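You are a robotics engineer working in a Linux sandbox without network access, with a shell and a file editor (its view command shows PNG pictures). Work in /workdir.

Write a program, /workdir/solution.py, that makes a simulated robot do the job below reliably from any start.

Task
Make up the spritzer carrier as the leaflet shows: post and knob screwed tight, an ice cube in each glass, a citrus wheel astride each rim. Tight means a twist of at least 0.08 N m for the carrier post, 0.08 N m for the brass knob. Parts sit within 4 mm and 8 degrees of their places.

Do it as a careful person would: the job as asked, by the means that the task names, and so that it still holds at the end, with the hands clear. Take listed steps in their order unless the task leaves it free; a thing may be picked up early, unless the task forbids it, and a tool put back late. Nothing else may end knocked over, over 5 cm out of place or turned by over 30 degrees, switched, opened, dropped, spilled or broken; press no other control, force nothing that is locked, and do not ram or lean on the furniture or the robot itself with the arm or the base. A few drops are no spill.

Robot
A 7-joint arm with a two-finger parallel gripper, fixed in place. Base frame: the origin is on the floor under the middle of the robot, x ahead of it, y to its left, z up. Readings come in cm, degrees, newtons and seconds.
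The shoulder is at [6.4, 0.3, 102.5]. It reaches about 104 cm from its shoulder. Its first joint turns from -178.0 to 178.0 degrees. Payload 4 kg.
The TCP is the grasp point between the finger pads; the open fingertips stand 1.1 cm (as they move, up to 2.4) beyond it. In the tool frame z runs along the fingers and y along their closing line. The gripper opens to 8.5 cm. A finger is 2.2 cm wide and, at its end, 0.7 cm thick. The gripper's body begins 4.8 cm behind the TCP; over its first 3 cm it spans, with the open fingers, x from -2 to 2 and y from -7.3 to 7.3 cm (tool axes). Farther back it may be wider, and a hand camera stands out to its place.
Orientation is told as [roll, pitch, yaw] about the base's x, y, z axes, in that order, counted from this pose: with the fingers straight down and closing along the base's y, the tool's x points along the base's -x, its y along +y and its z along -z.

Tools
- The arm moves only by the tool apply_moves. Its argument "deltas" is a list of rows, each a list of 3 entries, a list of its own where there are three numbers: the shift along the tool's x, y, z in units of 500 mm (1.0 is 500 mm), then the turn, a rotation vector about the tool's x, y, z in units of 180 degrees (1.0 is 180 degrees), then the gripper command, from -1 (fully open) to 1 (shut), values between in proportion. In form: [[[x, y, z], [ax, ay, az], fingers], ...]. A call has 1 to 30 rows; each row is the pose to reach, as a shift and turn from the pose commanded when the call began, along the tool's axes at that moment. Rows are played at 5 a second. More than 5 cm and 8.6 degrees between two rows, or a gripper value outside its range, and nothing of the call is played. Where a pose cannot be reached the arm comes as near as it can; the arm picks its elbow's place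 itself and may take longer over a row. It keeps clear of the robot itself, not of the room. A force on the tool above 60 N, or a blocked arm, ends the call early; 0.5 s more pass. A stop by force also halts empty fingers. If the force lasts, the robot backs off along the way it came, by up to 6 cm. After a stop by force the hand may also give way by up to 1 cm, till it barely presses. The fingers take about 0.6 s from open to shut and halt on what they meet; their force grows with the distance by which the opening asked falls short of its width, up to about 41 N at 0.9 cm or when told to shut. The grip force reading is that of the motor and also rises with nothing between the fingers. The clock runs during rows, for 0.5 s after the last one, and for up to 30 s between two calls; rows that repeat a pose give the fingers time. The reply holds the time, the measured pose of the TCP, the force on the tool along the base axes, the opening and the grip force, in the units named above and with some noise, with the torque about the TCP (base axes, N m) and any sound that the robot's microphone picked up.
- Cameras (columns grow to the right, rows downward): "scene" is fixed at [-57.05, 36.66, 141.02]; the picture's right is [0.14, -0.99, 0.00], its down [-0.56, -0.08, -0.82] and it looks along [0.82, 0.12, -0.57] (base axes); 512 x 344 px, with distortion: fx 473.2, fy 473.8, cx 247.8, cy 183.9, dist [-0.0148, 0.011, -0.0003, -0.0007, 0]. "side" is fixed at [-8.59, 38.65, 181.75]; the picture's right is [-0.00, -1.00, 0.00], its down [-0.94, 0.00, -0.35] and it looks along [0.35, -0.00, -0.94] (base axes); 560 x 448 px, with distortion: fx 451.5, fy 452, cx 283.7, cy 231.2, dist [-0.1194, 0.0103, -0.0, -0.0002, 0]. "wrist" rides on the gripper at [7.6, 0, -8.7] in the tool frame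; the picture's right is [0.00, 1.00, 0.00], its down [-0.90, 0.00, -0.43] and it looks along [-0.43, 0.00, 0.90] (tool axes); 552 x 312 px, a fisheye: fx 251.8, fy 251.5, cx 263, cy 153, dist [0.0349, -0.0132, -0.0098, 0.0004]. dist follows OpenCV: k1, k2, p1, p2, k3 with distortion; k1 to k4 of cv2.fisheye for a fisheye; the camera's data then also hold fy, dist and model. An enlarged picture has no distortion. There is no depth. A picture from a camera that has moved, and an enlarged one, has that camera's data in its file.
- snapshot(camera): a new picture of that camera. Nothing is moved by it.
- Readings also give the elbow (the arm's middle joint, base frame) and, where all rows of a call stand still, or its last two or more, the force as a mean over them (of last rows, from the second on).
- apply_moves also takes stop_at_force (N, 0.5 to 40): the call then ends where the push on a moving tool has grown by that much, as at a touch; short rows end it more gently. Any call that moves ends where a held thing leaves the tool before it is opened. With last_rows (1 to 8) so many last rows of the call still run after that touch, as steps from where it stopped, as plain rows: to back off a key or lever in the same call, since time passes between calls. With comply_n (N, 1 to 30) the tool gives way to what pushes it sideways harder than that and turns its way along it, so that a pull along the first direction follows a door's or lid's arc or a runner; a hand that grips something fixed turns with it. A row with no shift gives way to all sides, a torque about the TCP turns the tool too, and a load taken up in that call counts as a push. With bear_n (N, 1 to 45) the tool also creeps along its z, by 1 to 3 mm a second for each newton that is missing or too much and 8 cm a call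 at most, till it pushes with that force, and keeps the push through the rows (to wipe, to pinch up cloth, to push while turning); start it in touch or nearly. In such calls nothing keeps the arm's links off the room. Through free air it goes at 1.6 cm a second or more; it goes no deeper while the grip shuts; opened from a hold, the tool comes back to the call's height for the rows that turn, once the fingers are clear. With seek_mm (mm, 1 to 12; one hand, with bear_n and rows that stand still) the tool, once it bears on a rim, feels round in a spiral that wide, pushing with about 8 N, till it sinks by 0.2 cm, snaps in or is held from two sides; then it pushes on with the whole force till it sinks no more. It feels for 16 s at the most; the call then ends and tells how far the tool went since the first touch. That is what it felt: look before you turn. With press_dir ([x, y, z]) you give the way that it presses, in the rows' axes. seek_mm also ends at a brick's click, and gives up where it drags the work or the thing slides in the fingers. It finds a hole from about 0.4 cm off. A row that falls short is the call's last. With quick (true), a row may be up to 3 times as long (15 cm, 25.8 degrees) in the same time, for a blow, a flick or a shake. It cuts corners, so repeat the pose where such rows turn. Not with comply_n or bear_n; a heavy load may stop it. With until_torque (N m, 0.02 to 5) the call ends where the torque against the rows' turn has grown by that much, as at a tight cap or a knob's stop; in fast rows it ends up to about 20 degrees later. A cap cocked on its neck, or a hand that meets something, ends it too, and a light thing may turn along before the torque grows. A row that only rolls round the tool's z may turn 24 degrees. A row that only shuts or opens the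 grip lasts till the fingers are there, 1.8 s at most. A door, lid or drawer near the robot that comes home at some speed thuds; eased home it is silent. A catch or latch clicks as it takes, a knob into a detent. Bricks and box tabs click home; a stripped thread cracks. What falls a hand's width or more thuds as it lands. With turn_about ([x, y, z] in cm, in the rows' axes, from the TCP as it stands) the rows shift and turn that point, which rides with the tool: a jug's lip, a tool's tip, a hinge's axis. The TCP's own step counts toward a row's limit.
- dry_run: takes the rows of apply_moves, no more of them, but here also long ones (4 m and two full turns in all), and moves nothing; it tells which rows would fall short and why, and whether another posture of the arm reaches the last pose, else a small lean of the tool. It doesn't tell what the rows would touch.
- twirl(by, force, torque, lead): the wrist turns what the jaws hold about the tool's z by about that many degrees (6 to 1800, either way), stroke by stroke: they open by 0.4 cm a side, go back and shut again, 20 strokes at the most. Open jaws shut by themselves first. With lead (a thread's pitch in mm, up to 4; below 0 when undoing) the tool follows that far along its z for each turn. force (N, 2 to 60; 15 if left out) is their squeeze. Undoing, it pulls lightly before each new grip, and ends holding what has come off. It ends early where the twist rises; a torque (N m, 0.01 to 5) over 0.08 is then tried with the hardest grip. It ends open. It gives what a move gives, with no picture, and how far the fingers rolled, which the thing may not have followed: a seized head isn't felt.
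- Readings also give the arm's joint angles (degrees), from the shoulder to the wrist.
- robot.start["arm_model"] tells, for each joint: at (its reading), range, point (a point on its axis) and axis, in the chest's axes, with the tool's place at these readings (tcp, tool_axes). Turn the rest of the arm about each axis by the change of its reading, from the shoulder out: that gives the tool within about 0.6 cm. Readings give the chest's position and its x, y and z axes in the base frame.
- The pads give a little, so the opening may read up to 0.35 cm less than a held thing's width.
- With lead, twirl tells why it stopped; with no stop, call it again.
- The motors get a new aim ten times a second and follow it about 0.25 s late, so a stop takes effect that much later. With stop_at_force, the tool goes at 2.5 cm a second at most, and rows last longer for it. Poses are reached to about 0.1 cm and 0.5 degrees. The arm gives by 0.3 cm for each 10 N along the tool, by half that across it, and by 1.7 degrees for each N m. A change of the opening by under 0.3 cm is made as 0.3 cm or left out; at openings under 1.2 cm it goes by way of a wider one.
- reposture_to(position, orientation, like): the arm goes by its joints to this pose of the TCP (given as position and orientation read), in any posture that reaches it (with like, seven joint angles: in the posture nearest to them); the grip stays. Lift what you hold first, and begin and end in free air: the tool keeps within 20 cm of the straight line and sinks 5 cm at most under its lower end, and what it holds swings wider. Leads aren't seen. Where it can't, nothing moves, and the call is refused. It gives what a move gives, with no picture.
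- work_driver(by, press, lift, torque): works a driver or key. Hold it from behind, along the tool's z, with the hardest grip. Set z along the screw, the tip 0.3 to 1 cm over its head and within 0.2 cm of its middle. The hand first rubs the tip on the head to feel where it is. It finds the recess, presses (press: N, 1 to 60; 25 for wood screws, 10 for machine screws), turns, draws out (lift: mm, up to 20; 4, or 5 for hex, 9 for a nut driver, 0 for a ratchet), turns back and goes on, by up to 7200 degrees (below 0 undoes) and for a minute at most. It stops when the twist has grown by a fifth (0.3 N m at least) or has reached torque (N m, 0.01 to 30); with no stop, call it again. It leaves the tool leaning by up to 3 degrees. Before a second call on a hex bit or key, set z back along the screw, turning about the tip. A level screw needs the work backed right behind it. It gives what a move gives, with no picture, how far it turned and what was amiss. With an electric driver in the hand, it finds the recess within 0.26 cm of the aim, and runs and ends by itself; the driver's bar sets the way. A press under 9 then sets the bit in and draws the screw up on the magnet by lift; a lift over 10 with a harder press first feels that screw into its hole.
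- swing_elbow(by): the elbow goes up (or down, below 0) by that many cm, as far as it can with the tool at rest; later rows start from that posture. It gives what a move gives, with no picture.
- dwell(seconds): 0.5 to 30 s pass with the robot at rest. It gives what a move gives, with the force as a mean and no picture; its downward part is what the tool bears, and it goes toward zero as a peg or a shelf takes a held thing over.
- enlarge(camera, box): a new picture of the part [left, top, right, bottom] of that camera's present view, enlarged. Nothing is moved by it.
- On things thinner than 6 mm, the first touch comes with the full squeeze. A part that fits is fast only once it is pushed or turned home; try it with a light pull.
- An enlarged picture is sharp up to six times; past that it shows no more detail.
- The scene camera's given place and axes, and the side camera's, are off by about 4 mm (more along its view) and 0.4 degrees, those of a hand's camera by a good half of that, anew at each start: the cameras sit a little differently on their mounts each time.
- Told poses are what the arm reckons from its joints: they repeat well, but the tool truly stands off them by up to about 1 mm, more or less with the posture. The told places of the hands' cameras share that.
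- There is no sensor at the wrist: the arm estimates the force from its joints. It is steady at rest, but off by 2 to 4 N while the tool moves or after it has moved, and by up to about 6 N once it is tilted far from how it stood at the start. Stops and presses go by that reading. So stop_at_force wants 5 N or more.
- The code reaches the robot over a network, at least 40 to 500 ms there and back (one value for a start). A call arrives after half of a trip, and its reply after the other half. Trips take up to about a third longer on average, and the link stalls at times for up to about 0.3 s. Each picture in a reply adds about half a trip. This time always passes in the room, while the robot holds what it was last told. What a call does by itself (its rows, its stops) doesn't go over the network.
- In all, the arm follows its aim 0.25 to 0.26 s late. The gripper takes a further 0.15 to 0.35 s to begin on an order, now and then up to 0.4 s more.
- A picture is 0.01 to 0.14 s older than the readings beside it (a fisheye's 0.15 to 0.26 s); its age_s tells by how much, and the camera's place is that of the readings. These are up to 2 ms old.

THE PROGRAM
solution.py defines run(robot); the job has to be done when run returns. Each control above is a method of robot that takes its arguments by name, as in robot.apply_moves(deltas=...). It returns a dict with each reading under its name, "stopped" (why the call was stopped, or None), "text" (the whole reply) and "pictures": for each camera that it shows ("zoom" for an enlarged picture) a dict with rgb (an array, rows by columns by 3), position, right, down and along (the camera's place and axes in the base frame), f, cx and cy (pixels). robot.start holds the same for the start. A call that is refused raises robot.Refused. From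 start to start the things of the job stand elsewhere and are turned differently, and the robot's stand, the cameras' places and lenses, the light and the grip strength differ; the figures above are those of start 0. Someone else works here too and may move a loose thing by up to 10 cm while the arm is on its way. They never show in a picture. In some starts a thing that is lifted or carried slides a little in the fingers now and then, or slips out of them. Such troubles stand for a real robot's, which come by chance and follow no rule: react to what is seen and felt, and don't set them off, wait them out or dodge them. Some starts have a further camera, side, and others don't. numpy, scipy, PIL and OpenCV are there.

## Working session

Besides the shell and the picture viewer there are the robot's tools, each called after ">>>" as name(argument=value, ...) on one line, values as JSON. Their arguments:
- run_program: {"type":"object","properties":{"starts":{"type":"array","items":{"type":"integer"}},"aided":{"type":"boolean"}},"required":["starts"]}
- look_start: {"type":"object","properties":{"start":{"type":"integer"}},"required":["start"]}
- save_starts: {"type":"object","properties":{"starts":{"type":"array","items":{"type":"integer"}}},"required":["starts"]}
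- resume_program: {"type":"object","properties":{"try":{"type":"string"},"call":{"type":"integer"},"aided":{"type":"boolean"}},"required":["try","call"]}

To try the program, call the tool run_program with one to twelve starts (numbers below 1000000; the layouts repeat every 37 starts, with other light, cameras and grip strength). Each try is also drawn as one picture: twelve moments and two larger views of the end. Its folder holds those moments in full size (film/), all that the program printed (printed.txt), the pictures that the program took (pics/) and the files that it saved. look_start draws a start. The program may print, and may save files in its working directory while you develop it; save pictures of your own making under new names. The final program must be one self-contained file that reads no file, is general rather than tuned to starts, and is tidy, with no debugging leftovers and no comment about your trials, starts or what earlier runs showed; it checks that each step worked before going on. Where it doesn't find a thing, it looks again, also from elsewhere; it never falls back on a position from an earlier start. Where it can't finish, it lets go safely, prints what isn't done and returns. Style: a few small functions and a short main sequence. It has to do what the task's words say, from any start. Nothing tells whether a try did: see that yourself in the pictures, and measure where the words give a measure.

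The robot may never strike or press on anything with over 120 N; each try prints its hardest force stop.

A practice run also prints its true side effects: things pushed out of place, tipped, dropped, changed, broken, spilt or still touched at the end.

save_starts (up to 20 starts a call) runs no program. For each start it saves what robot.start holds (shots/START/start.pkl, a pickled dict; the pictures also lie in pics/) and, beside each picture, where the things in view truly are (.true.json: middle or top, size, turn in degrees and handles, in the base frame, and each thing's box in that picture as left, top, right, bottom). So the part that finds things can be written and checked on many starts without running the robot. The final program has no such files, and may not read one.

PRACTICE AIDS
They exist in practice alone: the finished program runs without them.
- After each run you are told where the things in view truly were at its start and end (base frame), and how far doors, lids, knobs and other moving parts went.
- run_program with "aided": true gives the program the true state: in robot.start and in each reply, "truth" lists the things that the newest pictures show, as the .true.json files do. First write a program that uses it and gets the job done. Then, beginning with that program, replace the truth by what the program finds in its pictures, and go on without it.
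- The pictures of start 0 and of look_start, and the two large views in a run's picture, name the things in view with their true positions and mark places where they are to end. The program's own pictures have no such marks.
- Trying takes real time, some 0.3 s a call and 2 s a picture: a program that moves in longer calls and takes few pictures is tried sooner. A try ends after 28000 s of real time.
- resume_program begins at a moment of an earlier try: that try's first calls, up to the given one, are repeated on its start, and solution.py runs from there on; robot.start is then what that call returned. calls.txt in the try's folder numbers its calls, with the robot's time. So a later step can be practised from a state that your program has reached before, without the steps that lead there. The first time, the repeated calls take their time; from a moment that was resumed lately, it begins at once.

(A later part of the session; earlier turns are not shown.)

```bash
cd /workdir && cat src/a_geom.py src/b_shapes.py src/e_arm.py
```

```text
"""Makes up the spritzer carrier: post, knob, four glasses, four ice cubes, four citrus wheels.

Lengths are in cm and angles in degrees. A pose is a 4 x 4 matrix in the base frame.
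"""
from collections import Counter, namedtuple
from contextlib import suppress
from functools import cache, partial
from itertools import islice, product

import cv2
import numpy as np
from scipy import ndimage
from scipy.spatial import ConvexHull, KDTree
from scipy.spatial.transform import Rotation

TABLE = 74.0
UP = np.array([0.0, 0.0, 1.0])
inv, norm = np.linalg.inv, np.linalg.norm


class Trouble(Exception):
    """A step did not work as planned."""


# ---------------------------------------------------------------- geometry

def wrap(angle, period=360.0):
    return (angle + period / 2) % period - period / 2


def heading(angle):
    return np.array([np.cos(np.radians(angle)), np.sin(np.radians(angle)), 0.0])


def bearing(vector):
    return np.degrees(np.arctan2(vector[1], vector[0]))


def angle_between(a, b):
    return np.degrees(np.arccos(np.clip(a @ b / norm(a) / norm(b), -1, 1)))


def corner(a, b, opposite):
    """A triangle's angle between its sides a and b."""
    return np.degrees(np.arccos((a * a + b * b - opposite ** 2) / (2 * a * b)))


def shift(x=0.0, y=0.0, z=0.0):
    pose = np.eye(4)
    pose[:3, 3] = x, y, z
    return pose


def turn(axis, angle):
    i, j = {"x": (1, 2), "y": (2, 0), "z": (0, 1)}[axis]
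    c, s = np.cos(np.radians(angle)), np.sin(np.radians(angle))
    pose = np.eye(4)
    pose[i, i], pose[i, j], pose[j, i], pose[j, j] = c, -s, s, c
    return pose


def nudge(six):
    """The pose made of a shift and a rotation vector."""
    pose = shift(*six[:3])
    pose[:3, :3] = cv2.Rodrigues(np.radians(np.asarray(six[3:], float)))[0]
    return pose


def difference(a, b):
    """Shift and rotation vector that lead from pose a to pose b, in a's axes."""
    step = inv(a) @ b
    return np.r_[step[:3, 3], Rotation.from_matrix(step[:3, :3]).as_rotvec(degrees=True)]


def near(a, b, distance, angle):
    six = difference(a, b)
    return norm(six[:3]) <= distance and norm(six[3:]) <= angle


def straight(a, b, stride):
    """The poses that lead from a to b in steps of at most the stride and 7.5 degrees."""
    six = difference(a, b)
    count = int(max(norm(six[:3]) / stride, norm(six[3:]) / 7.5)) + 1
    return [a @ nudge(six * k / count) for k in range(1, count + 1)]


def apply(pose, points):
    return np.asarray(points) @ pose[:3, :3].T + pose[:3, 3]


def outside(region, points):
    """How far the points lie outside the region's convex outline, seen from above."""
    sides = ConvexHull(region[:, :2]).equations
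    return (points[..., :2] @ sides[:, :2].T + sides[:, 2]).max(axis=-1)


def raised(pose, height):
    return shift(z=height) @ pose


def hand(side, lean=0.0):
    """Tool axes with the camera toward the bearing side and the fingers leaning that way."""
    return turn("z", side) @ turn("x", 180) @ turn("y", lean)


# ---------------------------------------------------------------- shapes
# A shape is a list of convex parts, each given by its corner points. A thing's own frame
# has its origin in the middle of its foot (a wheel's in its hub) and z pointing to its top.

def box(xs, ys, zs):
    return np.array(list(product(xs, ys, zs)), float)


def rings(*profile, at=(0.0, 0.0), n=40):
    """Points on circles, given as (radius, height), round an upright axis."""
    a = np.linspace(0, 2 * np.pi, n, endpoint=False)
    return np.vstack([np.c_[at[0] + r * np.cos(a), at[1] + r * np.sin(a), np.full(n, z)] for r, z in profile])


def rounded_cube(half, radius):
    ball = np.array([p for p in product((-1, 0, 1), repeat=3) if any(p)], float)
    ball *= radius / norm(ball, axis=1)[:, None]
    inner = (radius - half, half - radius)
    corners = (box(inner, inner, inner)[:, None] + ball).reshape(-1, 3)
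    return corners[ConvexHull(corners).vertices]


DECK, POCKET_FLOOR, CARRIER_STUD = 2.8, 1.2, 1.2
POST_HEIGHT, POST_STUD = 12.5, 1.0
GLASS_HEIGHT, GLASS_FLOOR, RIM_RADIUS, WHEEL_SLOT = 8.5, 0.9, 2.73, 0.7
POCKETS = 5.39 * np.array([(1, 1), (-1, 1), (-1, -1), (1, -1)])

SHAPES = {
    "carrier": [box((-9.8, 9.8), (-9.8, 9.8), (0, DECK))],
    "post": [rings((1.48, 0), (1.48, 1.42), (0.88, 2.05)), rings((0.88, 2.05), (0.88, 8.55)),
             rings((0.88, 8.55), (1.27, 9.15), (1.27, POST_HEIGHT)),
             rings((0.36, POST_HEIGHT), (0.36, POST_HEIGHT + POST_STUD))],
    "knob": [rings((1.87, 1.55), (1.87, 2.8), (1.3, 3.05), (0.3, 3.3)), rings((1.18, 0), (1.18, 1.55))],
    "glass": [rings((2.9, 0), (2.9, GLASS_HEIGHT))],
    "cube": [rounded_cube(1.37, 0.2) + 1.4 * UP],
    "wheel": [apply(turn("x", 90), rings((2.38, -0.39), (2.38, 0.39)))],
    "rack": [box((-3, 3), (-3.2, 3.2), (-2.9, -2.4)), box((-0.15, 0.15), (-3.2, 3.2), (-2.4, 0.7))],
    "dish": [box((-4, 4), (-4, 4), (-0.5, 0.7))],
    "leaflet": [np.vstack([box((-21, 21), (0, 0.5), (0,)), box((-21, 21), (14.3, 14.8), (26.5,))]),
                box((-21, 21), (0, 19.3), (0, 0.3))],
}


def finger_tip(gap):
    """How far the finger tips stand beyond the tool point at this opening."""
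    return np.sqrt(32.5 - (gap / 2 - 0.6) ** 2) - 3.28


def finger_shape(gap):
    y, z = gap / 2, finger_tip(gap)
    one = [box((-1.1, 1.1), (y, y + 0.7), (z - 3.8, z)),
           box((-0.8, 0.8), (y + 0.7, y + 1.3), (z - 3.8, z - 0.7)),
           np.vstack([box((-1.4, 1.4), (y, y + 3.1), (z - 4.3,)), box((-1.4, 1.4), (y, y + 1.4), (z - 3.6,)),
                      box((-2, 2), (1.0, 6.9), (-7.3,))])]
    return one + [part * [1, -1, 1] for part in one] + [box((-2, 2), (-3.5, 3.5), (-8.3, -4.8))]


# ---------------------------------------------------------------- the arm

OPEN, DOWNWARD = 8.5, np.diag([-1.0, 1.0, -1.0])
WIDE_VIEW = (0.21, 0.0, 0.74, 0.8)
FELL_SHORT = "the arm fell short"


class Arm(Kinematics):
    """Moves the tool and takes pictures. The load is the skin of what it holds, in the tool frame."""

    def __init__(self, robot):
        super().__init__(robot.start)
        self.robot, self.gap, self.load = robot, OPEN, None
        self.note(robot.start)
        self.lens = robot.start["pictures"]["wrist"]
        self.camera = inv(self.at) @ camera_pose(self.lens)

    def note(self, reply, aim=None):
        """Keep the measured pose, and the commanded one that the next rows count from."""
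        self.reply, self.at = reply, shift(*reply["position"])
        self.at[:3, :3] = Rotation.from_euler("xyz", reply["orientation"], degrees=True).as_matrix() @ DOWNWARD
        reached = aim is not None and not reply.get("stopped") and near(aim, self.at, 0.3, 1.0)
        self.aim = aim @ nudge(0.3 * difference(aim, self.at)) if reached else self.at

    def play(self, poses, stride=4.5, **options):
        """Run through the poses in rows of at most the stride; returns why the motion was stopped, or None."""
        poses = [row for a, b in zip([self.aim] + poses, poses) for row in straight(a, b, stride)]
        for first in range(0, len(poses), 30):
            part = poses[first:first + 30]
            steps = [difference(self.aim, pose) for pose in part]
            fingers = float(np.clip(1 - 2 * self.gap / OPEN, -1, 1))
            rows = [[(step[:3] / 50).tolist(), (step[3:] / 180).tolist(), fingers] for step in steps]
            self.note(self.robot.apply_moves(deltas=rows, **options), part[-1])
            if "left the tool" in (self.reply["stopped"] or ""):
                raise Trouble("the thing has slipped from the fingers")
            if self.reply["stopped"] or not near(self.at, part[-1], 2.0, 5.0):
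                return self.reply["stopped"] or FELL_SHORT

    def follow(self, poses, stride=4.5):
        """Move through free air and make sure of arriving."""
        stopped = self.play(poses + poses[-1:], stride)
        if stopped or not near(self.at, poses[-1], 0.35, 1.5):
            raise Trouble(stopped or FELL_SHORT)

    def move(self, goal, stride=3.0):
        self.follow([goal], stride)

    def feel(self, goal, stride=0.5):
        """Move toward the goal till something is touched; returns how far short of it the tool stands."""
        for _ in range(3):
            before = self.at
            if not self.play([goal], stride, stop_at_force=6) or near(before, self.at, 0.3, 5):
                break
        return norm(self.at[:3, 3] - goal[:3, 3])

    def seek(self):
        """Press down and feel round for a hole."""
        self.play([self.aim] * 3, bear_n=8, seek_mm=6, press_dir=(-self.aim[2, :3]).tolist())

    def reposture(self, goal):
        """Go to the goal by the joints, ending in the elbow-up posture."""
        angles = Rotation.from_matrix(goal[:3, :3] @ DOWNWARD).as_euler("xyz", degrees=True)
        self.note(self.robot.reposture_to(position=goal[:3, 3].tolist(), orientation=angles.tolist(),
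                                          like=self.joints(goal).tolist()), goal)

    def raise_elbow(self):
        """Undo the elbow's drift to the side, with the tool at rest."""
        if abs(self.reply["joint angles"][2]) > 40:
            self.note(self.robot.swing_elbow(by=30), self.aim)

    def cross(self, goal, space):
        """Go up and over the things till above the goal; returns the poses that lead down to it."""
        for _ in range(3):
            over, down = space.route(self.aim, goal, self.gap, self.load)
            stopped = self.play(over + over[-1:])
            if stopped not in (None, FELL_SHORT):
                break
            self.raise_elbow()
            if not stopped:
                return down
        raise Trouble(stopped)

    def travel(self, goal, space):
        if near(self.aim, goal, 3, 8):
            self.move(goal, 1.0)
        elif down := self.cross(goal, space):
            self.follow(down)

    def twirl(self):
        """Screw the thing between the fingers on by two turns; tells whether it has become tight."""
        self.note(self.robot.twirl(by=720, force=30, torque=0.2, lead=1.25))
        self.gap = self.reply["finger_gap"]
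        return "rose to the torque" in (self.reply["stopped"] or "")

    def grip(self, gap):
        self.gap = gap
        self.play([self.aim] * 5)

    def picture(self, points=None):
        """An enlarged picture round the points, or a wide one of all that the fingers leave in view."""
        size = np.array(self.lens["rgb"].shape[1::-1])
        low, high = size * WIDE_VIEW[:2], size * WIDE_VIEW[2:]
        if points is not None:
            rays = apply(inv(self.at @ self.camera), points)
            aside = norm(rays[:, :2], axis=1, keepdims=True) + 1e-9
            pixels = self.lens["f"] * np.arctan2(aside, rays[:, 2:]) * rays[:, :2] / aside
            middle = (pixels.min(axis=0) + pixels.max(axis=0)) / 2 + [self.lens["cx"], self.lens["cy"]]
            half = np.clip(np.ptp(pixels, axis=0).max() / 2 + 10, 40, size[1] / 2 - 6)
            middle = np.clip(middle, half, size - half)
            low, high = middle - half, middle + half
        picture = self.robot.enlarge(camera="wrist", box=[int(v) for v in (*low, *high)])["pictures"]["zoom"]
        return dict(picture, fingers=[apply(self.at, part) for part in finger_shape(self.reply["finger_gap"])])
```

```bash
cd /workdir && cat src/d_plan.py
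```

```text
# ---------------------------------------------------------------- reach and clearance

class Kinematics:
    """The arm in its elbow-up posture."""
    LOW = np.array([-100, 0, -1, 16, -150, 18, -162])
    HIGH = np.array([110, 120, 1, 140, 150, 113, 162])

    def __init__(self, start):
        points = np.array(start["arm_model"]["point"])
        self.shoulder = np.array(start["chest position"]) + [points[0, 0], points[0, 1], points[1, 2]]
        self.upper, self.fore = norm(points[3] - points[1]), norm(points[5] - points[3])
        self.hand = norm(start["arm_model"]["tcp"] - points[5])

    def wrist(self, pose):
        return pose[:3, 3] - self.hand * pose[:3, 2] - self.shoulder

    def joints(self, pose):
        wrist = self.wrist(pose)
        span = np.clip(norm(wrist), 15, self.upper + self.fore - 1e-3)
        q1, q2 = bearing(wrist), angle_between(wrist, UP) - corner(self.upper, span, self.fore)
        q4 = 180 - corner(self.upper, self.fore, span)
        m = (turn("z", q1) @ turn("y", q2 + q4)).T[:3, :3] @ pose[:3, :3]
        return np.array([q1, q2, 0, q4, -bearing(m[:, 2]), angle_between(m[:, 2], UP), -bearing([m[2, 0], -m[2, 1]])])

    def forearm(self, q):
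        return (shift(*self.shoulder) @ turn("z", q[0]) @ turn("y", q[1]) @ shift(z=self.upper)
                @ turn("y", q[3]) @ shift(z=self.fore))

    def pose(self, q):
        return self.forearm(q) @ turn("z", -q[4]) @ turn("y", q[5]) @ turn("z", 180 - q[6]) @ shift(z=self.hand)

    def strain(self, pose):
        """Zero for an easy posture, more near a joint's limit, infinite beyond it."""
        q = self.joints(pose)
        room = np.delete(np.minimum(q - self.LOW, self.HIGH - q), 2)
        return np.inf if room.min() < 0 else (np.maximum(1 - room / [10, 12, 8, 20, 8, 25], 0) ** 2).sum()

    def lifted(self, pose, height):
        """The pose raised, and drawn in toward the robot as far as the arm's length demands."""
        pose = raised(pose, height)
        wrist = self.wrist(pose)
        reach = np.sqrt(max((self.upper + self.fore - 1.0) ** 2 - wrist[2] ** 2, 0))
        return shift(*(min(reach - norm(wrist[:2]), 0) * heading(bearing(wrist)))) @ pose

    def column(self, pose, height):
        """The pose and those above it, a row apart; the hand leans away where a joint is at its end."""
        above = [self.lifted(pose, h) for h in np.linspace(0, height, max(int(height / 2.5 + 1.9), 1))[1:]]
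        low, high = np.minimum(self.LOW, self.joints(pose)), np.maximum(self.HIGH, self.joints(pose))
        return [pose] + [self.pose(np.clip(self.joints(p), low, high)) for p in above]

    def between(self, start, goal):
        """Poses from start to goal along a straight line in the joints, each a row apart."""
        a, b = self.joints(start), self.joints(goal)
        fine = [self.pose(a + (b - a) * t) for t in np.linspace(0, 1, 9)]
        steps = abs(np.array([difference(p, q) for p, q in zip(fine, fine[1:])]))
        count = int(8 * max(norm(steps[:, :3], axis=1).max() / 4, norm(steps[:, 3:], axis=1).max() / 7)) + 1
        return [self.pose(a + (b - a) * k / count) for k in range(1, count)] + [goal]


@cache
def hand_boxes(gap):
    """The hand's half at y > 0 as boxes (x, y and z ranges) in the tool frame."""
    y, z = gap / 2, finger_tip(gap)
    link = np.linspace((y + 3.1, z - 4.6), (6.1 + 0.08 * gap, -5.8 - 0.28 * gap), 4)
    return np.array([[(-1.1, 1.1), (y, y + 0.7), (z - 3.8, z)],
                     [(-0.8, 0.8), (y, y + 1.3), (z - 3.8, z - 0.7)],
                     [(-2.0, 2.0), (y, y + 2.0), (-8.3, z - 3.7)],
                     *([(-1.4, 1.4), (y, out), (low - 1.4, low)] for out, low in link),
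                     [(-2.0, 2.0), (-4.0, 4.0), (-10.0, -6.0)],
                     [(-5.6, -3.3), (-1.8, 1.8), (-12.0, -8.2)],
                     [(3.5, 9.8), (-1.6, 1.6), (-12.3, -8.3)],
                     [(3.5, 7.7), (-4.6, 4.6), (-17.5, -13.5)]])


def box_distance(points, boxes):
    beyond = abs(points[:, None] - boxes.mean(axis=2)) - np.ptp(boxes, axis=2) / 2
    return (norm(np.maximum(beyond, 0), axis=2) + np.minimum(beyond.max(axis=2), 0)).min(initial=np.inf)


def rod_distance(points, radius, low, high):
    beyond = np.c_[np.hypot(points[:, 0], points[:, 1]) - radius, np.maximum(low - points[:, 2], points[:, 2] - high)]
    return (norm(np.maximum(beyond, 0), axis=1) + np.minimum(beyond.max(axis=1), 0)).min(initial=np.inf)


def skin(parts, spacing):
    """Points spread over the surface of a shape."""
    points = []
    for part in parts:
        for triangle in part[ConvexHull(part).simplices]:
            n = int(norm(triangle - np.roll(triangle, 1, axis=0), axis=1).max() / spacing) + 1
            points.append(np.array([(i, j, n - i - j) for i in range(n + 1) for j in range(n + 1 - i)]) / n @ triangle)
    points = np.vstack(points)
    return points[np.unique(np.round(points / spacing), axis=0, return_index=True)[1]]


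SKINS = {kind: skin(parts, {"leaflet": 2.0, "carrier": 1.2, "dish": 1.2}.get(kind, 0.7)) for kind, parts in SHAPES.items()}


class Space:
    """What stands on the table, as the arm has to keep clear of it."""

    def __init__(self, kinematics, things):
        self.arm = kinematics
        self.points = np.vstack([apply(thing.pose, SKINS[thing.kind]) for thing in things])
        self.tree = KDTree(self.points)

    def clearance(self, pose, gap, load=None):
        """The least distance of hand, forearm and load (points in the tool frame) from the things."""
        points = apply(inv(pose), self.points)
        tall = self.points[self.points[:, 2] > TABLE + 12]
        least = min(rod_distance(points, 3.75, -14, -8.3), rod_distance(points, 4.7, -self.arm.hand - 5, -14),
                    rod_distance(apply(inv(self.arm.forearm(self.arm.joints(pose))), tall), 6.5, -self.arm.fore, 5))
        points = points[norm(points - [0, 0, -4], axis=1) < 21]
        if load is not None:
            least = min(least, self.tree.query(apply(pose, load), distance_upper_bound=4)[0].min() - 0.5)
        points[:, 1] = abs(points[:, 1])
        return min(least, box_distance(points, hand_boxes(gap)))

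    def cost(self, poses, gap, load=None):
        """How ill the hand fits at these poses, of which the first is the lowest; infinite where it doesn't."""
        strain = max(self.arm.strain(pose) for pose in poses)
        if strain == np.inf or lowest(poses[0], gap) < TABLE + 0.15:
            return np.inf
        least = min(self.clearance(pose, gap, load if k > 1 else None) for k, pose in enumerate(poses))
        return np.inf if least < 0.25 else strain + 2 * max(1 / least - 0.4, 0)

    def route(self, start, goal, gap, load=None):
        """The poses that lead up and over the things, and those that lead down again. A load is carried low."""
        routes = []
        for level in (10.5, 13, 16.5) * (load is not None) + (21.5, 26, 31):
            up, down = (self.arm.column(pose, TABLE + level - lowest(pose, gap, load)) for pose in (start, goal))
            over = self.arm.between(up[-1], down[-1])
            room = min(min(self.clearance(pose, gap, load), lowest(pose, gap, load) - TABLE - 7) for pose in over)
            routes.append((room, up[1:] + over, down[-2::-1]))
            if room > 2.5:
                break
        room, over, down = max(routes, key=lambda route: route[0])
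        if room < 0.8:
            raise Trouble("no clear way for the arm")
        return over, down


def lowest(pose, gap, load=None):
    corners = np.vstack([box(*ranges) for ranges in hand_boxes(gap)])
    points = [corners, corners * [1, -1, 1], rings((4.7, -14), (4.7, -36), n=12)] + ([] if load is None else [load])
    return apply(pose, np.vstack(points))[:, 2].min()


# ---------------------------------------------------------------- grasps

class Grasp(namedtuple("Grasp", "height bite width loose lean cost final twist roll", defaults=(0, 0, True, 0, 0))):
    """A way to hold a thing: where on its axis, how far the finger tips reach past that, its width there,
    the opening that frees it, the fingers' lean against its axis, their twist about it and their own roll.
    Only a final grasp puts a thing into its place; the others set it up or bring it within reach."""

    @property
    def tool(self):
        """The tool's pose in the thing's frame."""
        axes = hand(self.twist, self.lean) @ turn("z", self.roll)
        return shift(z=self.height) @ axes @ shift(z=self.bite - finger_tip(self.width))


def leaning(height, bite, width, loose, leans, **more):
    return [Grasp(height, bite, width, loose, lean, min(abs(lean) / 12, 3), **more) for lean in leans]


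def across_flat_wheel(lean):
    """The fingers span the wheel, with their lower corners just off the table and a little past the hub."""
    sin, cos = abs(np.sin(np.radians(lean))), np.cos(np.radians(lean))
    bite = (0.2 - 1.1 * cos) / sin
    return Grasp(bite * cos - 0.8 * sin, bite, 4.76, 5.8, lean, 3, False, 90)


FROM_ABOVE = {"post": Grasp(11.0, 1.7, 2.54, 4.6), "knob": Grasp(2.2, 1.2, 3.74, 5.6)}
GRASPS = {
    "post": [Grasp(height, bite, width, width + 1.1, lean * sign, cost, final=sign < 0)
             for height, bite, width, cost, leans in ((6.5, 0.5, 1.76, 0, (50, 60, 42, 70, 80, 90)),
                                                      (10.8, 0.5, 2.54, 1, (50, 70, 90)), (4.2, 0.5, 1.76, 1, (70, 90)),
                                                      (6.5, 0.25, 1.76, 2, (90,)))
             for lean in leans for sign in (1, -1)] + [FROM_ABOVE["post"]],
    "knob": [FROM_ABOVE["knob"]] + leaning(2.2, 0.7, 3.74, 4.8, (10, 20, 30, 40, 55, 70, -40, -55, -70), final=False),
    "glass": leaning(6.7, 1.7, 5.8, 7.6, (0, 5, 10, 20, 30, 40))
             + leaning(5.8, 1.0, 5.8, 7.0, (55, 70, 88, -55, -70, -88), final=False),
    "cube": leaning(2.35, 0.45, 2.8, 4.2, (0, 5, -5, 10, -10, 16)),
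    "wheel": leaning(1.6, 0.6, 0.8, 2.6, (0, 5, 10, -8, 16, -16, 22)) + leaning(1.2, 0.5, 0.8, 2.6, (55, -55), final=False)
             + [across_flat_wheel(lean) for lean in (50, -50, 62, -62, 74, -74)]
             + [Grasp(0, 0.2, 4.76, 5.8, lean, 5, False, 90, roll) for lean in (90, -90) for roll in range(0, 360, 20)],
}
SYMMETRY = {"carrier": 90, "post": 10, "knob": 15, "glass": 15, "cube": 90, "wheel": 180}
STAND_OFF, DETOUR_COST, GOOD_ENOUGH = 9.0, 1.0, 4.0
Plan = namedtuple("Plan", "cost grasp source target")
NO_PLAN = Plan(np.inf, None, None, None)


def best_spin(space, kind, pose, grasp, picking=False):
    """Of the thing's turns about its axis that make no difference, the one that suits the grasp best."""
    load = apply(inv(grasp.tool), SKINS[kind])
    best = np.inf, None
    for spin in range(0, 360, SYMMETRY[kind]):
        spun = pose @ turn("z", spin)
        tool = spun @ grasp.tool
        slant = (angle_between(tool[:3, 2], -UP) / 45) ** 2 + 3 * abs(tool[2, 1])
        if slant + space.arm.strain(tool) < best[0]:
            poses = [tool] + [space.arm.lifted(tool, h) for h in (3, 7, 12, 18)]
            cost = space.cost(poses, grasp.loose, load)
            if picking and slant + cost < best[0]:
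                cost = max(cost, space.cost([tool @ shift(z=-d) for d in (2, 5, STAND_OFF)], grasp.loose))
            best = min(best, (slant + cost, spun), key=lambda item: item[0])
    return best


def free_spots(space, kind, area, rest, yaws):
    """Resting poses inside the area's outline that leave room round the thing, handiest first."""
    grid = level_grid(area.mean(axis=0), 50, 0.0, 2.0).reshape(-1, 3)
    grid = grid[outside(area, grid) < -3]
    plan_view, spots = KDTree(space.points[:, :2]), []
    for point in grid:
        outward = point - space.arm.shoulder
        for yaw in yaws:
            pose = shift(*point[:2], TABLE) @ turn("z", bearing(-outward) + yaw) @ rest
            room = plan_view.query(apply(pose, SKINS[kind][::5])[:, :2])[0].min()
            if room > 1.5:
                spots.append((min(room, 7) - abs(norm(outward[:2]) - 56) / 5 - abs(wrap(yaw)) / 120, pose))
    chosen = []
    for _, pose in sorted(spots, key=lambda spot: -spot[0]):
        if not any(norm(pose[:3, 3] - other[:3, 3]) < 5 and near(pose, other, 5, 25) for other in chosen):
            chosen.append(pose)
            yield pose


def rank_grasps(space, kind, pose, grasps, picking=False):
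    """The grasps that fit a thing at this pose, as (cost, grasp, its pose for that grasp), cheapest first."""
    ranked = [(cost + grasp.cost, grasp, spun) for grasp in grasps
              for cost, spun in [best_spin(space, kind, pose, grasp, picking)] if cost < np.inf]
    return sorted(ranked, key=lambda item: item[0])


def plan_leg(space, kind, picks, target):
    """The cheapest of the ranked picks that also puts the thing down at the target."""
    best = NO_PLAN
    for cost, grasp, source in picks:
        if cost < best.cost:
            more, spun = best_spin(space, kind, target, grasp)
            best = min(best, Plan(cost + more, grasp, source, spun), key=lambda plan: plan.cost)
    return best


def plan_move(space, kind, source, target, area):
    """The next leg of a thing's way to the target: straight there, or to a spot where it is taken anew."""
    picks = rank_grasps(space, kind, source, GRASPS[kind], picking=True)
    best = plan_leg(space, kind, [pick for pick in picks if pick[1].final], target)
    if not picks or best.cost < (np.inf if kind in ("cube", "wheel") else GOOD_ENOUGH):
        return best
    places = rank_grasps(space, kind, target, [grasp for grasp in GRASPS[kind] if grasp.final])[:5]
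    yaws = (0, 35, -35, 70, -70) if kind in ("post", "wheel") else (0,)
    for spot in islice(free_spots(space, kind, area, ON_TABLE[kind][0].rest, yaws), 40 if places else 0):
        rest = DETOUR_COST + min(cost + best_spin(space, kind, spot, grasp, True)[0] for cost, grasp, _ in places)
        if rest + picks[0][0] < best.cost:
            first = plan_leg(space, kind, picks[:5], spot)
            best = min(best, first._replace(cost=first.cost + rest), key=lambda plan: plan.cost)
        if best.cost < DETOUR_COST + places[0][0] + picks[0][0] + 2:
            break
    return best


def plan_shift(space, kind, source, area, rest, suits):
    """A plan that lays a thing down, resting as it does now, at a free spot that suits."""
    picks = rank_grasps(space, kind, source, GRASPS[kind], picking=True)[:5]
    yaws = range(0, 360, 45) if rest[2, 2] < 0.9 else (0,)
    for spot in islice(free_spots(space, kind, area, rest, yaws), 24 if picks else 0):
        plan = plan_leg(space, kind, picks, spot)
        if plan.grasp and suits(spot):
            return plan
    return NO_PLAN


def plan_handling(space, glass, motion):
    """The cheapest grasp on a standing glass that leaves room for a motion, which maps the tool's pose to a path."""
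    best = NO_PLAN
    for grasp, spin in product(GRASPS["glass"][:4], range(0, 360, 5)):
        spun = glass @ turn("z", spin)
        tool = spun @ grasp.tool
        if grasp.cost + space.cost([tool], grasp.loose) < best.cost:
            path = [tool, *motion(tool)]
            path += [space.arm.lifted(pose, height) for pose in (tool, path[-1]) for height in (3, 8)]
            best = min(best, Plan(grasp.cost + space.cost(path, grasp.loose), grasp, spun, spun), key=lambda plan: plan.cost)
    return best
```

```bash
cd /workdir && cat src/f_scene.py
```

```text
# ---------------------------------------------------------------- what is where

class Thing:
    def __init__(self, kind, pose, look=None):
        self.kind, self.pose, self.look, self.flavour = kind, pose, look, None

    @property
    def parts(self):
        return [apply(self.pose, part) for part in SHAPES[self.kind]]

    @property
    def points(self):
        return np.vstack(self.parts)

    @property
    def middle(self):
        return self.points.mean(axis=0)

    @property
    def surround(self):
        """Points round the thing that a picture of it should take in."""
        return np.vstack([self.points, self.middle + rings((np.ptp(self.points[:, :2], axis=0).max() / 2 + 2.5, 0))])

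    def refit(self, views):
        """Fit the pose to new views; returns the share of the outline seen and how far the thing was moved."""
        before = self.middle
        pivot = shift(*before) @ turn("z", bearing((self.pose @ inv(self.look.rest))[:, 0]))
        self.pose, share = fit(self.look.outlines, views, self.pose, self.look.play, max(self.look.blur, 0.6), pivot)
        return share, norm(self.middle - before)


class Place:
    """Where the leaflet puts a thing, in the carrier's frame, and from over which pocket it is seen.
    It is filled once the thing is there, and done once that is tight or sits true."""

    def __init__(self, kind, offset, pocket=0, flavour=None):
        self.kind, self.offset, self.pocket, self.flavour = kind, offset, pocket, flavour
        self.name = f"{flavour or ''} {kind}".strip()
        self.filled, self.done, self.seen, self.corrections = False, False, None, 0


def leaflet_places():
    """Limes go on one diagonal and lemons on the other, each pointing to its corner of the carrier."""
    places = [Place("post", shift(z=DECK)), Place("knob", shift(z=DECK + POST_HEIGHT))]
    for k, pocket in enumerate(POCKETS):
        glass = shift(*pocket, POCKET_FLOOR)
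        astride = turn("z", bearing(pocket)) @ shift(RIM_RADIUS, 0, GLASS_HEIGHT - WHEEL_SLOT)
        places += [Place("glass", glass, k), Place("cube", glass @ shift(z=GLASS_FLOOR), k),
                   Place("wheel", glass @ astride, k, ("lime", "lemon")[k % 2])]
    return places


STUDS = {"post": rings((0.36, DECK), (0.36, DECK + CARRIER_STUD)),
         "knob": rings((0.36, DECK + POST_HEIGHT), (0.36, DECK + POST_HEIGHT + POST_STUD))}
SUPPORTS = {"cube": "dish", "wheel": "rack"}
SURVEY = [(0, 42, 0), (-30, 42, 0), (-30, 62, 20), (-8, 62, 20), (14, 62, 20), (36, 62, 20), (30, 42, 0)]
WIDER_SURVEY = [(48, 52, 10), (24, 66, 25), (3, 52, 10), (-20, 66, 25), (-45, 52, 10)]
SURVEY_HEIGHT = TABLE + 36
LIKELY, SURE = 0.3, 0.55
TRUE_ENOUGH = 0.3


class Scene:
    """Finds the things with the hand's camera and keeps track of them."""

    def __init__(self, arm):
        self.arm, self.cast, self.mount, self.first_sights = arm, None, None, {}
        self.carrier, self.loose, self.standing, self.area = None, [], [], None
        self.places, self.begun = leaflet_places(), set()
        overview = arm.robot.start["pictures"]["scene"]
        position, along = np.array(overview["position"]), np.array(overview["along"])
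        self.azimuth = bearing(position + along * (TABLE - position[2]) / along[2] - arm.shoulder)

    def ahead(self, distance, aside=0.0, height=TABLE):
        return np.r_[self.arm.shoulder[:2], height] + distance * heading(self.azimuth + aside)

    def target(self, place):
        return self.carrier.pose @ place.offset

    def seat(self, place):
        """The place of the glass that goes with this cube or wheel."""
        return next(other for other in self.places if (other.kind, other.pocket) == ("glass", place.pocket))

    def undone(self):
        return [place for place in self.places if not place.done]

    def placed(self):
        return [Thing(place.kind, self.target(place)) for place in self.places if place.filled]

    def space(self, ignore=lambda thing: False):
        things = [self.carrier] + self.placed() + self.loose + self.standing
        return Space(self.arm, [thing for thing in things if not ignore(thing)])

    def view(self, picture, screens=()):
        mount = np.eye(4) if self.mount is None else self.mount
        return View(picture, self.cast, mount, picture["fingers"] + list(screens))

    def look(self, points=None, screens=()):
        return self.view(self.arm.picture(points), screens)

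    def tour(self, stations, points=None):
        """Pictures from above the table, each station as (turn aside, distance, lean)."""
        arm, pictures = self.arm, []
        for aside, distance, lean in stations:
            pose = shift(*self.ahead(distance, aside, SURVEY_HEIGHT)) @ hand(self.azimuth + aside, lean)
            if not pictures:
                if self.carrier:
                    arm.travel(pose, self.space())
                arm.reposture(pose)
            arm.follow(arm.between(arm.aim, pose))
            pictures.append(arm.picture(points))
        return pictures

    def survey(self):
        """Look over the whole table, and again from elsewhere if something is missing."""
        pictures, ready = [], False
        for stations in (SURVEY, WIDER_SURVEY):
            for station, picture in zip(stations, self.tour(stations)):
                pictures.append(dict(picture, earlier=self.first_sights.setdefault(station, picture["rgb"])))
            self.cast = colour_cast(pictures) if self.cast is None else self.cast
            ready = ready or self.find_carrier(pictures)
            if ready and self.find_parts(pictures):
                return
        if not ready:
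            raise Trouble("the carrier was not found")

    def find_carrier(self, pictures):
        if self.mount is not None:
            self.track_carrier(pictures, radius=25)
            self.inspect([place for place in self.places if place.kind in self.begun])
            return True
        views = [self.view(picture) for picture in pictures]
        found = search(LOOKS["carrier"], views, self.ahead(52), 45, 3)
        if found and found[0][1] > LIKELY:
            self.carrier, self.standing = Thing("carrier", found[0][0]), [self.find_leaflet(views)]
            self.calibrate(views)
        return self.mount is not None

    def track_carrier(self, pictures, screens=(), radius=3, slack=0.0):
        """Follow the carrier if it has shifted or turned by more than the slack, keeping its pockets' identity."""
        look, before = LOOKS["carrier"], self.carrier.pose

        def refit(pose):
            pose = closest_spin("carrier", pose, before)
            hidden = [part for thing in self.placed() for part in Thing(thing.kind, pose @ inv(before) @ thing.pose).parts]
            return fit(look.outlines, [self.view(p, [*screens, *hidden]) for p in pictures], pose, FLAT, 0.8)

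        found = [refit(before)]
        if found[0][1] < 0.7:
            rough = look._replace(outlines=look.outlines[:1], signs=look.signs[:1])
            views = [self.view(picture, screens) for picture in pictures]
            found += [refit(pose) for pose, _ in search(rough, views, before[:, 3], radius, 2)]
        pose, share = max(found, key=lambda item: item[1])
        if share < 0.45:
            raise Trouble("the carrier is no longer where it was")
        if not near(before, pose, slack, 4 * slack):
            self.carrier.pose = pose

    def find_leaflet(self, views):
        look = LOOKS["leaflet"]._replace(yaws=self.azimuth - 90 + np.arange(-32, 33, 4))
        found = [fit(look.outlines, views, pose, FLAT, 5.0) for pose, _ in search(look, views, self.ahead(72), 22, 6)]
        if not found:
            raise Trouble("the leaflet was not found")
        return Thing("leaflet", max(found, key=lambda item: item[1])[0])

    def picture_over(self, pocket):
        """A picture of the carrier with the camera straight above one of its pockets."""
        arm, spot = self.arm, apply(self.carrier.pose, np.r_[POCKETS[pocket], 33])
        ahead = bearing(spot - arm.shoulder)
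        side = ahead + np.clip(wrap(bearing(spot - self.carrier.middle) - ahead), -135, 135)
        arm.gap = OPEN
        arm.travel(arm.lifted(shift(*spot) @ hand(side, 12) @ shift(*-arm.camera[:3, 3]), 0), self.space())
        return arm.picture(self.carrier.points)

    def pictures_over(self, pockets):
        ahead = bearing(self.carrier.middle - self.arm.shoulder) - bearing(self.carrier.pose[:, 0])
        return {k: self.picture_over(k) for k in sorted(pockets, key=lambda k: wrap(bearing(POCKETS[k]) - ahead))}

    def inspect(self, places):
        """See from above which of these places hold their things."""
        pictures = self.pictures_over({place.pocket for place in places})
        if pictures:
            self.track_carrier(pictures.values())
        for place in places:
            self.judge(place, self.view(pictures[place.pocket]))

    def judge(self, place, view):
        """Note whether the place is filled, and whether the thing sits well within 4 mm and 8 degrees of it."""
        target, outlines = self.target(place), OUTLINES[place.kind]
        if place.kind == "post":
            outlines = [Outline(SHAPES["post"][-1:], "yellow", 0.6)]
        spread, starts = {"glass": ((0.3, 0.3, 0.1, 0, 0, 0), [np.eye(4)]),
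                          "cube": ((0.5, 0.5, 0, 0, 0, 15), [turn("z", yaw) for yaw in (0, 30, -30)]),
                          "wheel": ((0.3, 0.3, 0.1, 0, 0, 5), [np.eye(4)])
                          }.get(place.kind, ((0.05, 0.05, 0.5, 0, 0, 0), [shift(z=0.4)]))
        pose, share = max((fit(outlines, [view], target @ start, spread, 0.7) for start in starts), key=lambda item: item[1])
        place.seen = closest_spin(place.kind, pose, target)
        if place.kind in STUDS:
            place.filled = place.done or share > LIKELY
        else:
            leeway = min(TRUE_ENOUGH + 0.01 * place.corrections, 0.36)
            place.filled = share > SURE
            place.done = place.filled and (place.done or near(place.seen, target, leeway, 5.5))

    def calibrate(self, views):
        """Look at the carrier from four sides, to fit both its pose and the camera's true mount."""
        close = [self.view(picture) for picture in self.pictures_over(range(4)).values()]
        self.carrier.pose, _ = fit(OUTLINES["carrier"], close + views, self.carrier.pose, FLAT + (0.25,) * 6, 0.8)
        self.mount = close[0].mount
        grid = apply(self.carrier.pose, level_grid((0, 0), 9, DECK, 0.2))
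        along_y, along_x = np.gradient(ndimage.gaussian_filter(seen_from_above(close, "light", grid)[0], 2))
        if np.median(abs(along_x)) > np.median(abs(along_y)):
            self.carrier.pose = self.carrier.pose @ turn("z", 90)

    def missing(self, kind):
        return (sum(place.kind == kind and not place.filled for place in self.places)
                - sum(thing.kind == kind for thing in self.loose))

    def find_parts(self, pictures):
        """Find the things that are still to be placed; tells whether all of them were seen."""
        views, kinds = [self.view(picture) for picture in pictures], ("post", "cube", "wheel", "knob", "glass")
        self.loose = [thing for thing in self.loose for share, moved in [thing.refit(views)] if share > 0.45 and moved < 0.4
                      and all(norm(thing.middle - other.middle) > 1.5 for other in self.placed())]
        if self.area is None:
            for kind in kinds:
                for share, thing in self.candidates(kind, [LOOKS[kind]], views):
                    if self.missing(kind) > 0 and share > 0.45 and self.is_free(thing):
                        self.adopt(thing, views)
            self.area = np.vstack([thing.middle for thing in self.loose] + [self.carrier.points, self.standing[0].points[:4]])
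        for kind in kinds:
            if self.missing(kind) > 0:
                self.find_strays(kind, pictures)
        return all(self.missing(kind) <= 0 for kind in kinds)

    def candidates(self, kind, looks, views, centre=None, radius=55):
        centre, count = (self.ahead(52), 12) if centre is None else (centre, 2)
        found = [(share, Thing(kind, pose, look)) for look in looks for pose, share in search(look, views, centre, radius, count)]
        return sorted(found, key=lambda item: -item[0])

    def is_free(self, thing):
        """Whether no known thing takes up this one's room; the carrier's deck may bear it."""
        on_deck = thing.points[:, 2].min() > TABLE + DECK - 0.6
        others = self.standing[:1] + self.loose + self.placed()
        apart = KDTree(np.vstack([apply(other.pose, SKINS[other.kind])[:, :2] for other in others])).query(thing.middle[:2])[0]
        at_hand = self.area is None or outside(self.area, thing.middle) < 15
        return at_hand and apart > 1.2 and on_deck == (abs(apply(inv(self.carrier.pose), thing.middle)[:2]).max() < 9.8)

    def adopt(self, thing, views):
        """Note a thing that was found, and the rack or dish under it."""
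        if thing.kind in SUPPORTS and thing.look is LOOKS[thing.kind]:
            self.standing.append(Thing(SUPPORTS[thing.kind], thing.pose))
        elif thing.kind == "wheel":
            thing.pose = find_slot(views, thing.pose)
        elif thing.kind == "glass" and thing.pose[2, 2] < 0.5:
            thing.pose = find_foot(views, thing.pose)
        if thing.kind == "wheel":
            flesh = apply(thing.pose, [[(-1.0, 0, 1.0), (0, 0, 1.5), (1.0, 0, 1.0)]])
            thing.flavour = "lime" if seen_from_above(views, "red", flesh)[0].mean() < -0.12 else "lemon"
        self.loose.append(thing)

    def find_strays(self, kind, pictures):
        """Seek things that were moved or have fallen, and make sure of each in close pictures from all sides."""
        looks = [LOOKS[kind]] * (kind in SUPPORTS) + ON_TABLE[kind]
        on_deck = [look._replace(rest=raised(look.rest, DECK), height=look.height + DECK) for look in ON_TABLE[kind]]
        known = [thing for thing in self.standing + self.loose + self.placed() if thing.kind != SUPPORTS.get(kind)]
        screens = [part for thing in known for part in thing.parts]
        found = (self.candidates(kind, looks, [self.view(p, screens + self.carrier.parts) for p in pictures])
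                 + self.candidates(kind, on_deck, [self.view(p, screens) for p in pictures], self.carrier.middle, 12))
        found = (thing for share, thing in sorted(found, key=lambda item: -item[0]) if share > 0.2 and self.is_free(thing))
        for rough in islice(found, 4):
            views = [self.view(picture, screens) for picture in self.tour(SURVEY, rough.surround)]
            for share, thing in self.candidates(kind, looks + on_deck, views, rough.middle, 2.5)[:1]:
                if share > SURE and self.is_free(thing):
                    self.adopt(thing, views)
            if self.missing(kind) <= 0:
                return

    def sight(self, thing):
        """Measure a loose thing anew from where the hand is."""
        share, moved = thing.refit([self.look(thing.surround)])
        if share < 0.45 or moved > 0.8:
            raise Trouble(f"the {thing.kind} is no longer where it was")


def closest_spin(kind, pose, like):
    """The pose, turned about the thing's axis without making a difference, that is closest to another."""
    spin = bearing((inv(pose) @ like)[:, 0])
    return pose @ turn("z", spin if SYMMETRY[kind] < 90 else round(spin / SYMMETRY[kind]) * SYMMETRY[kind])
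```

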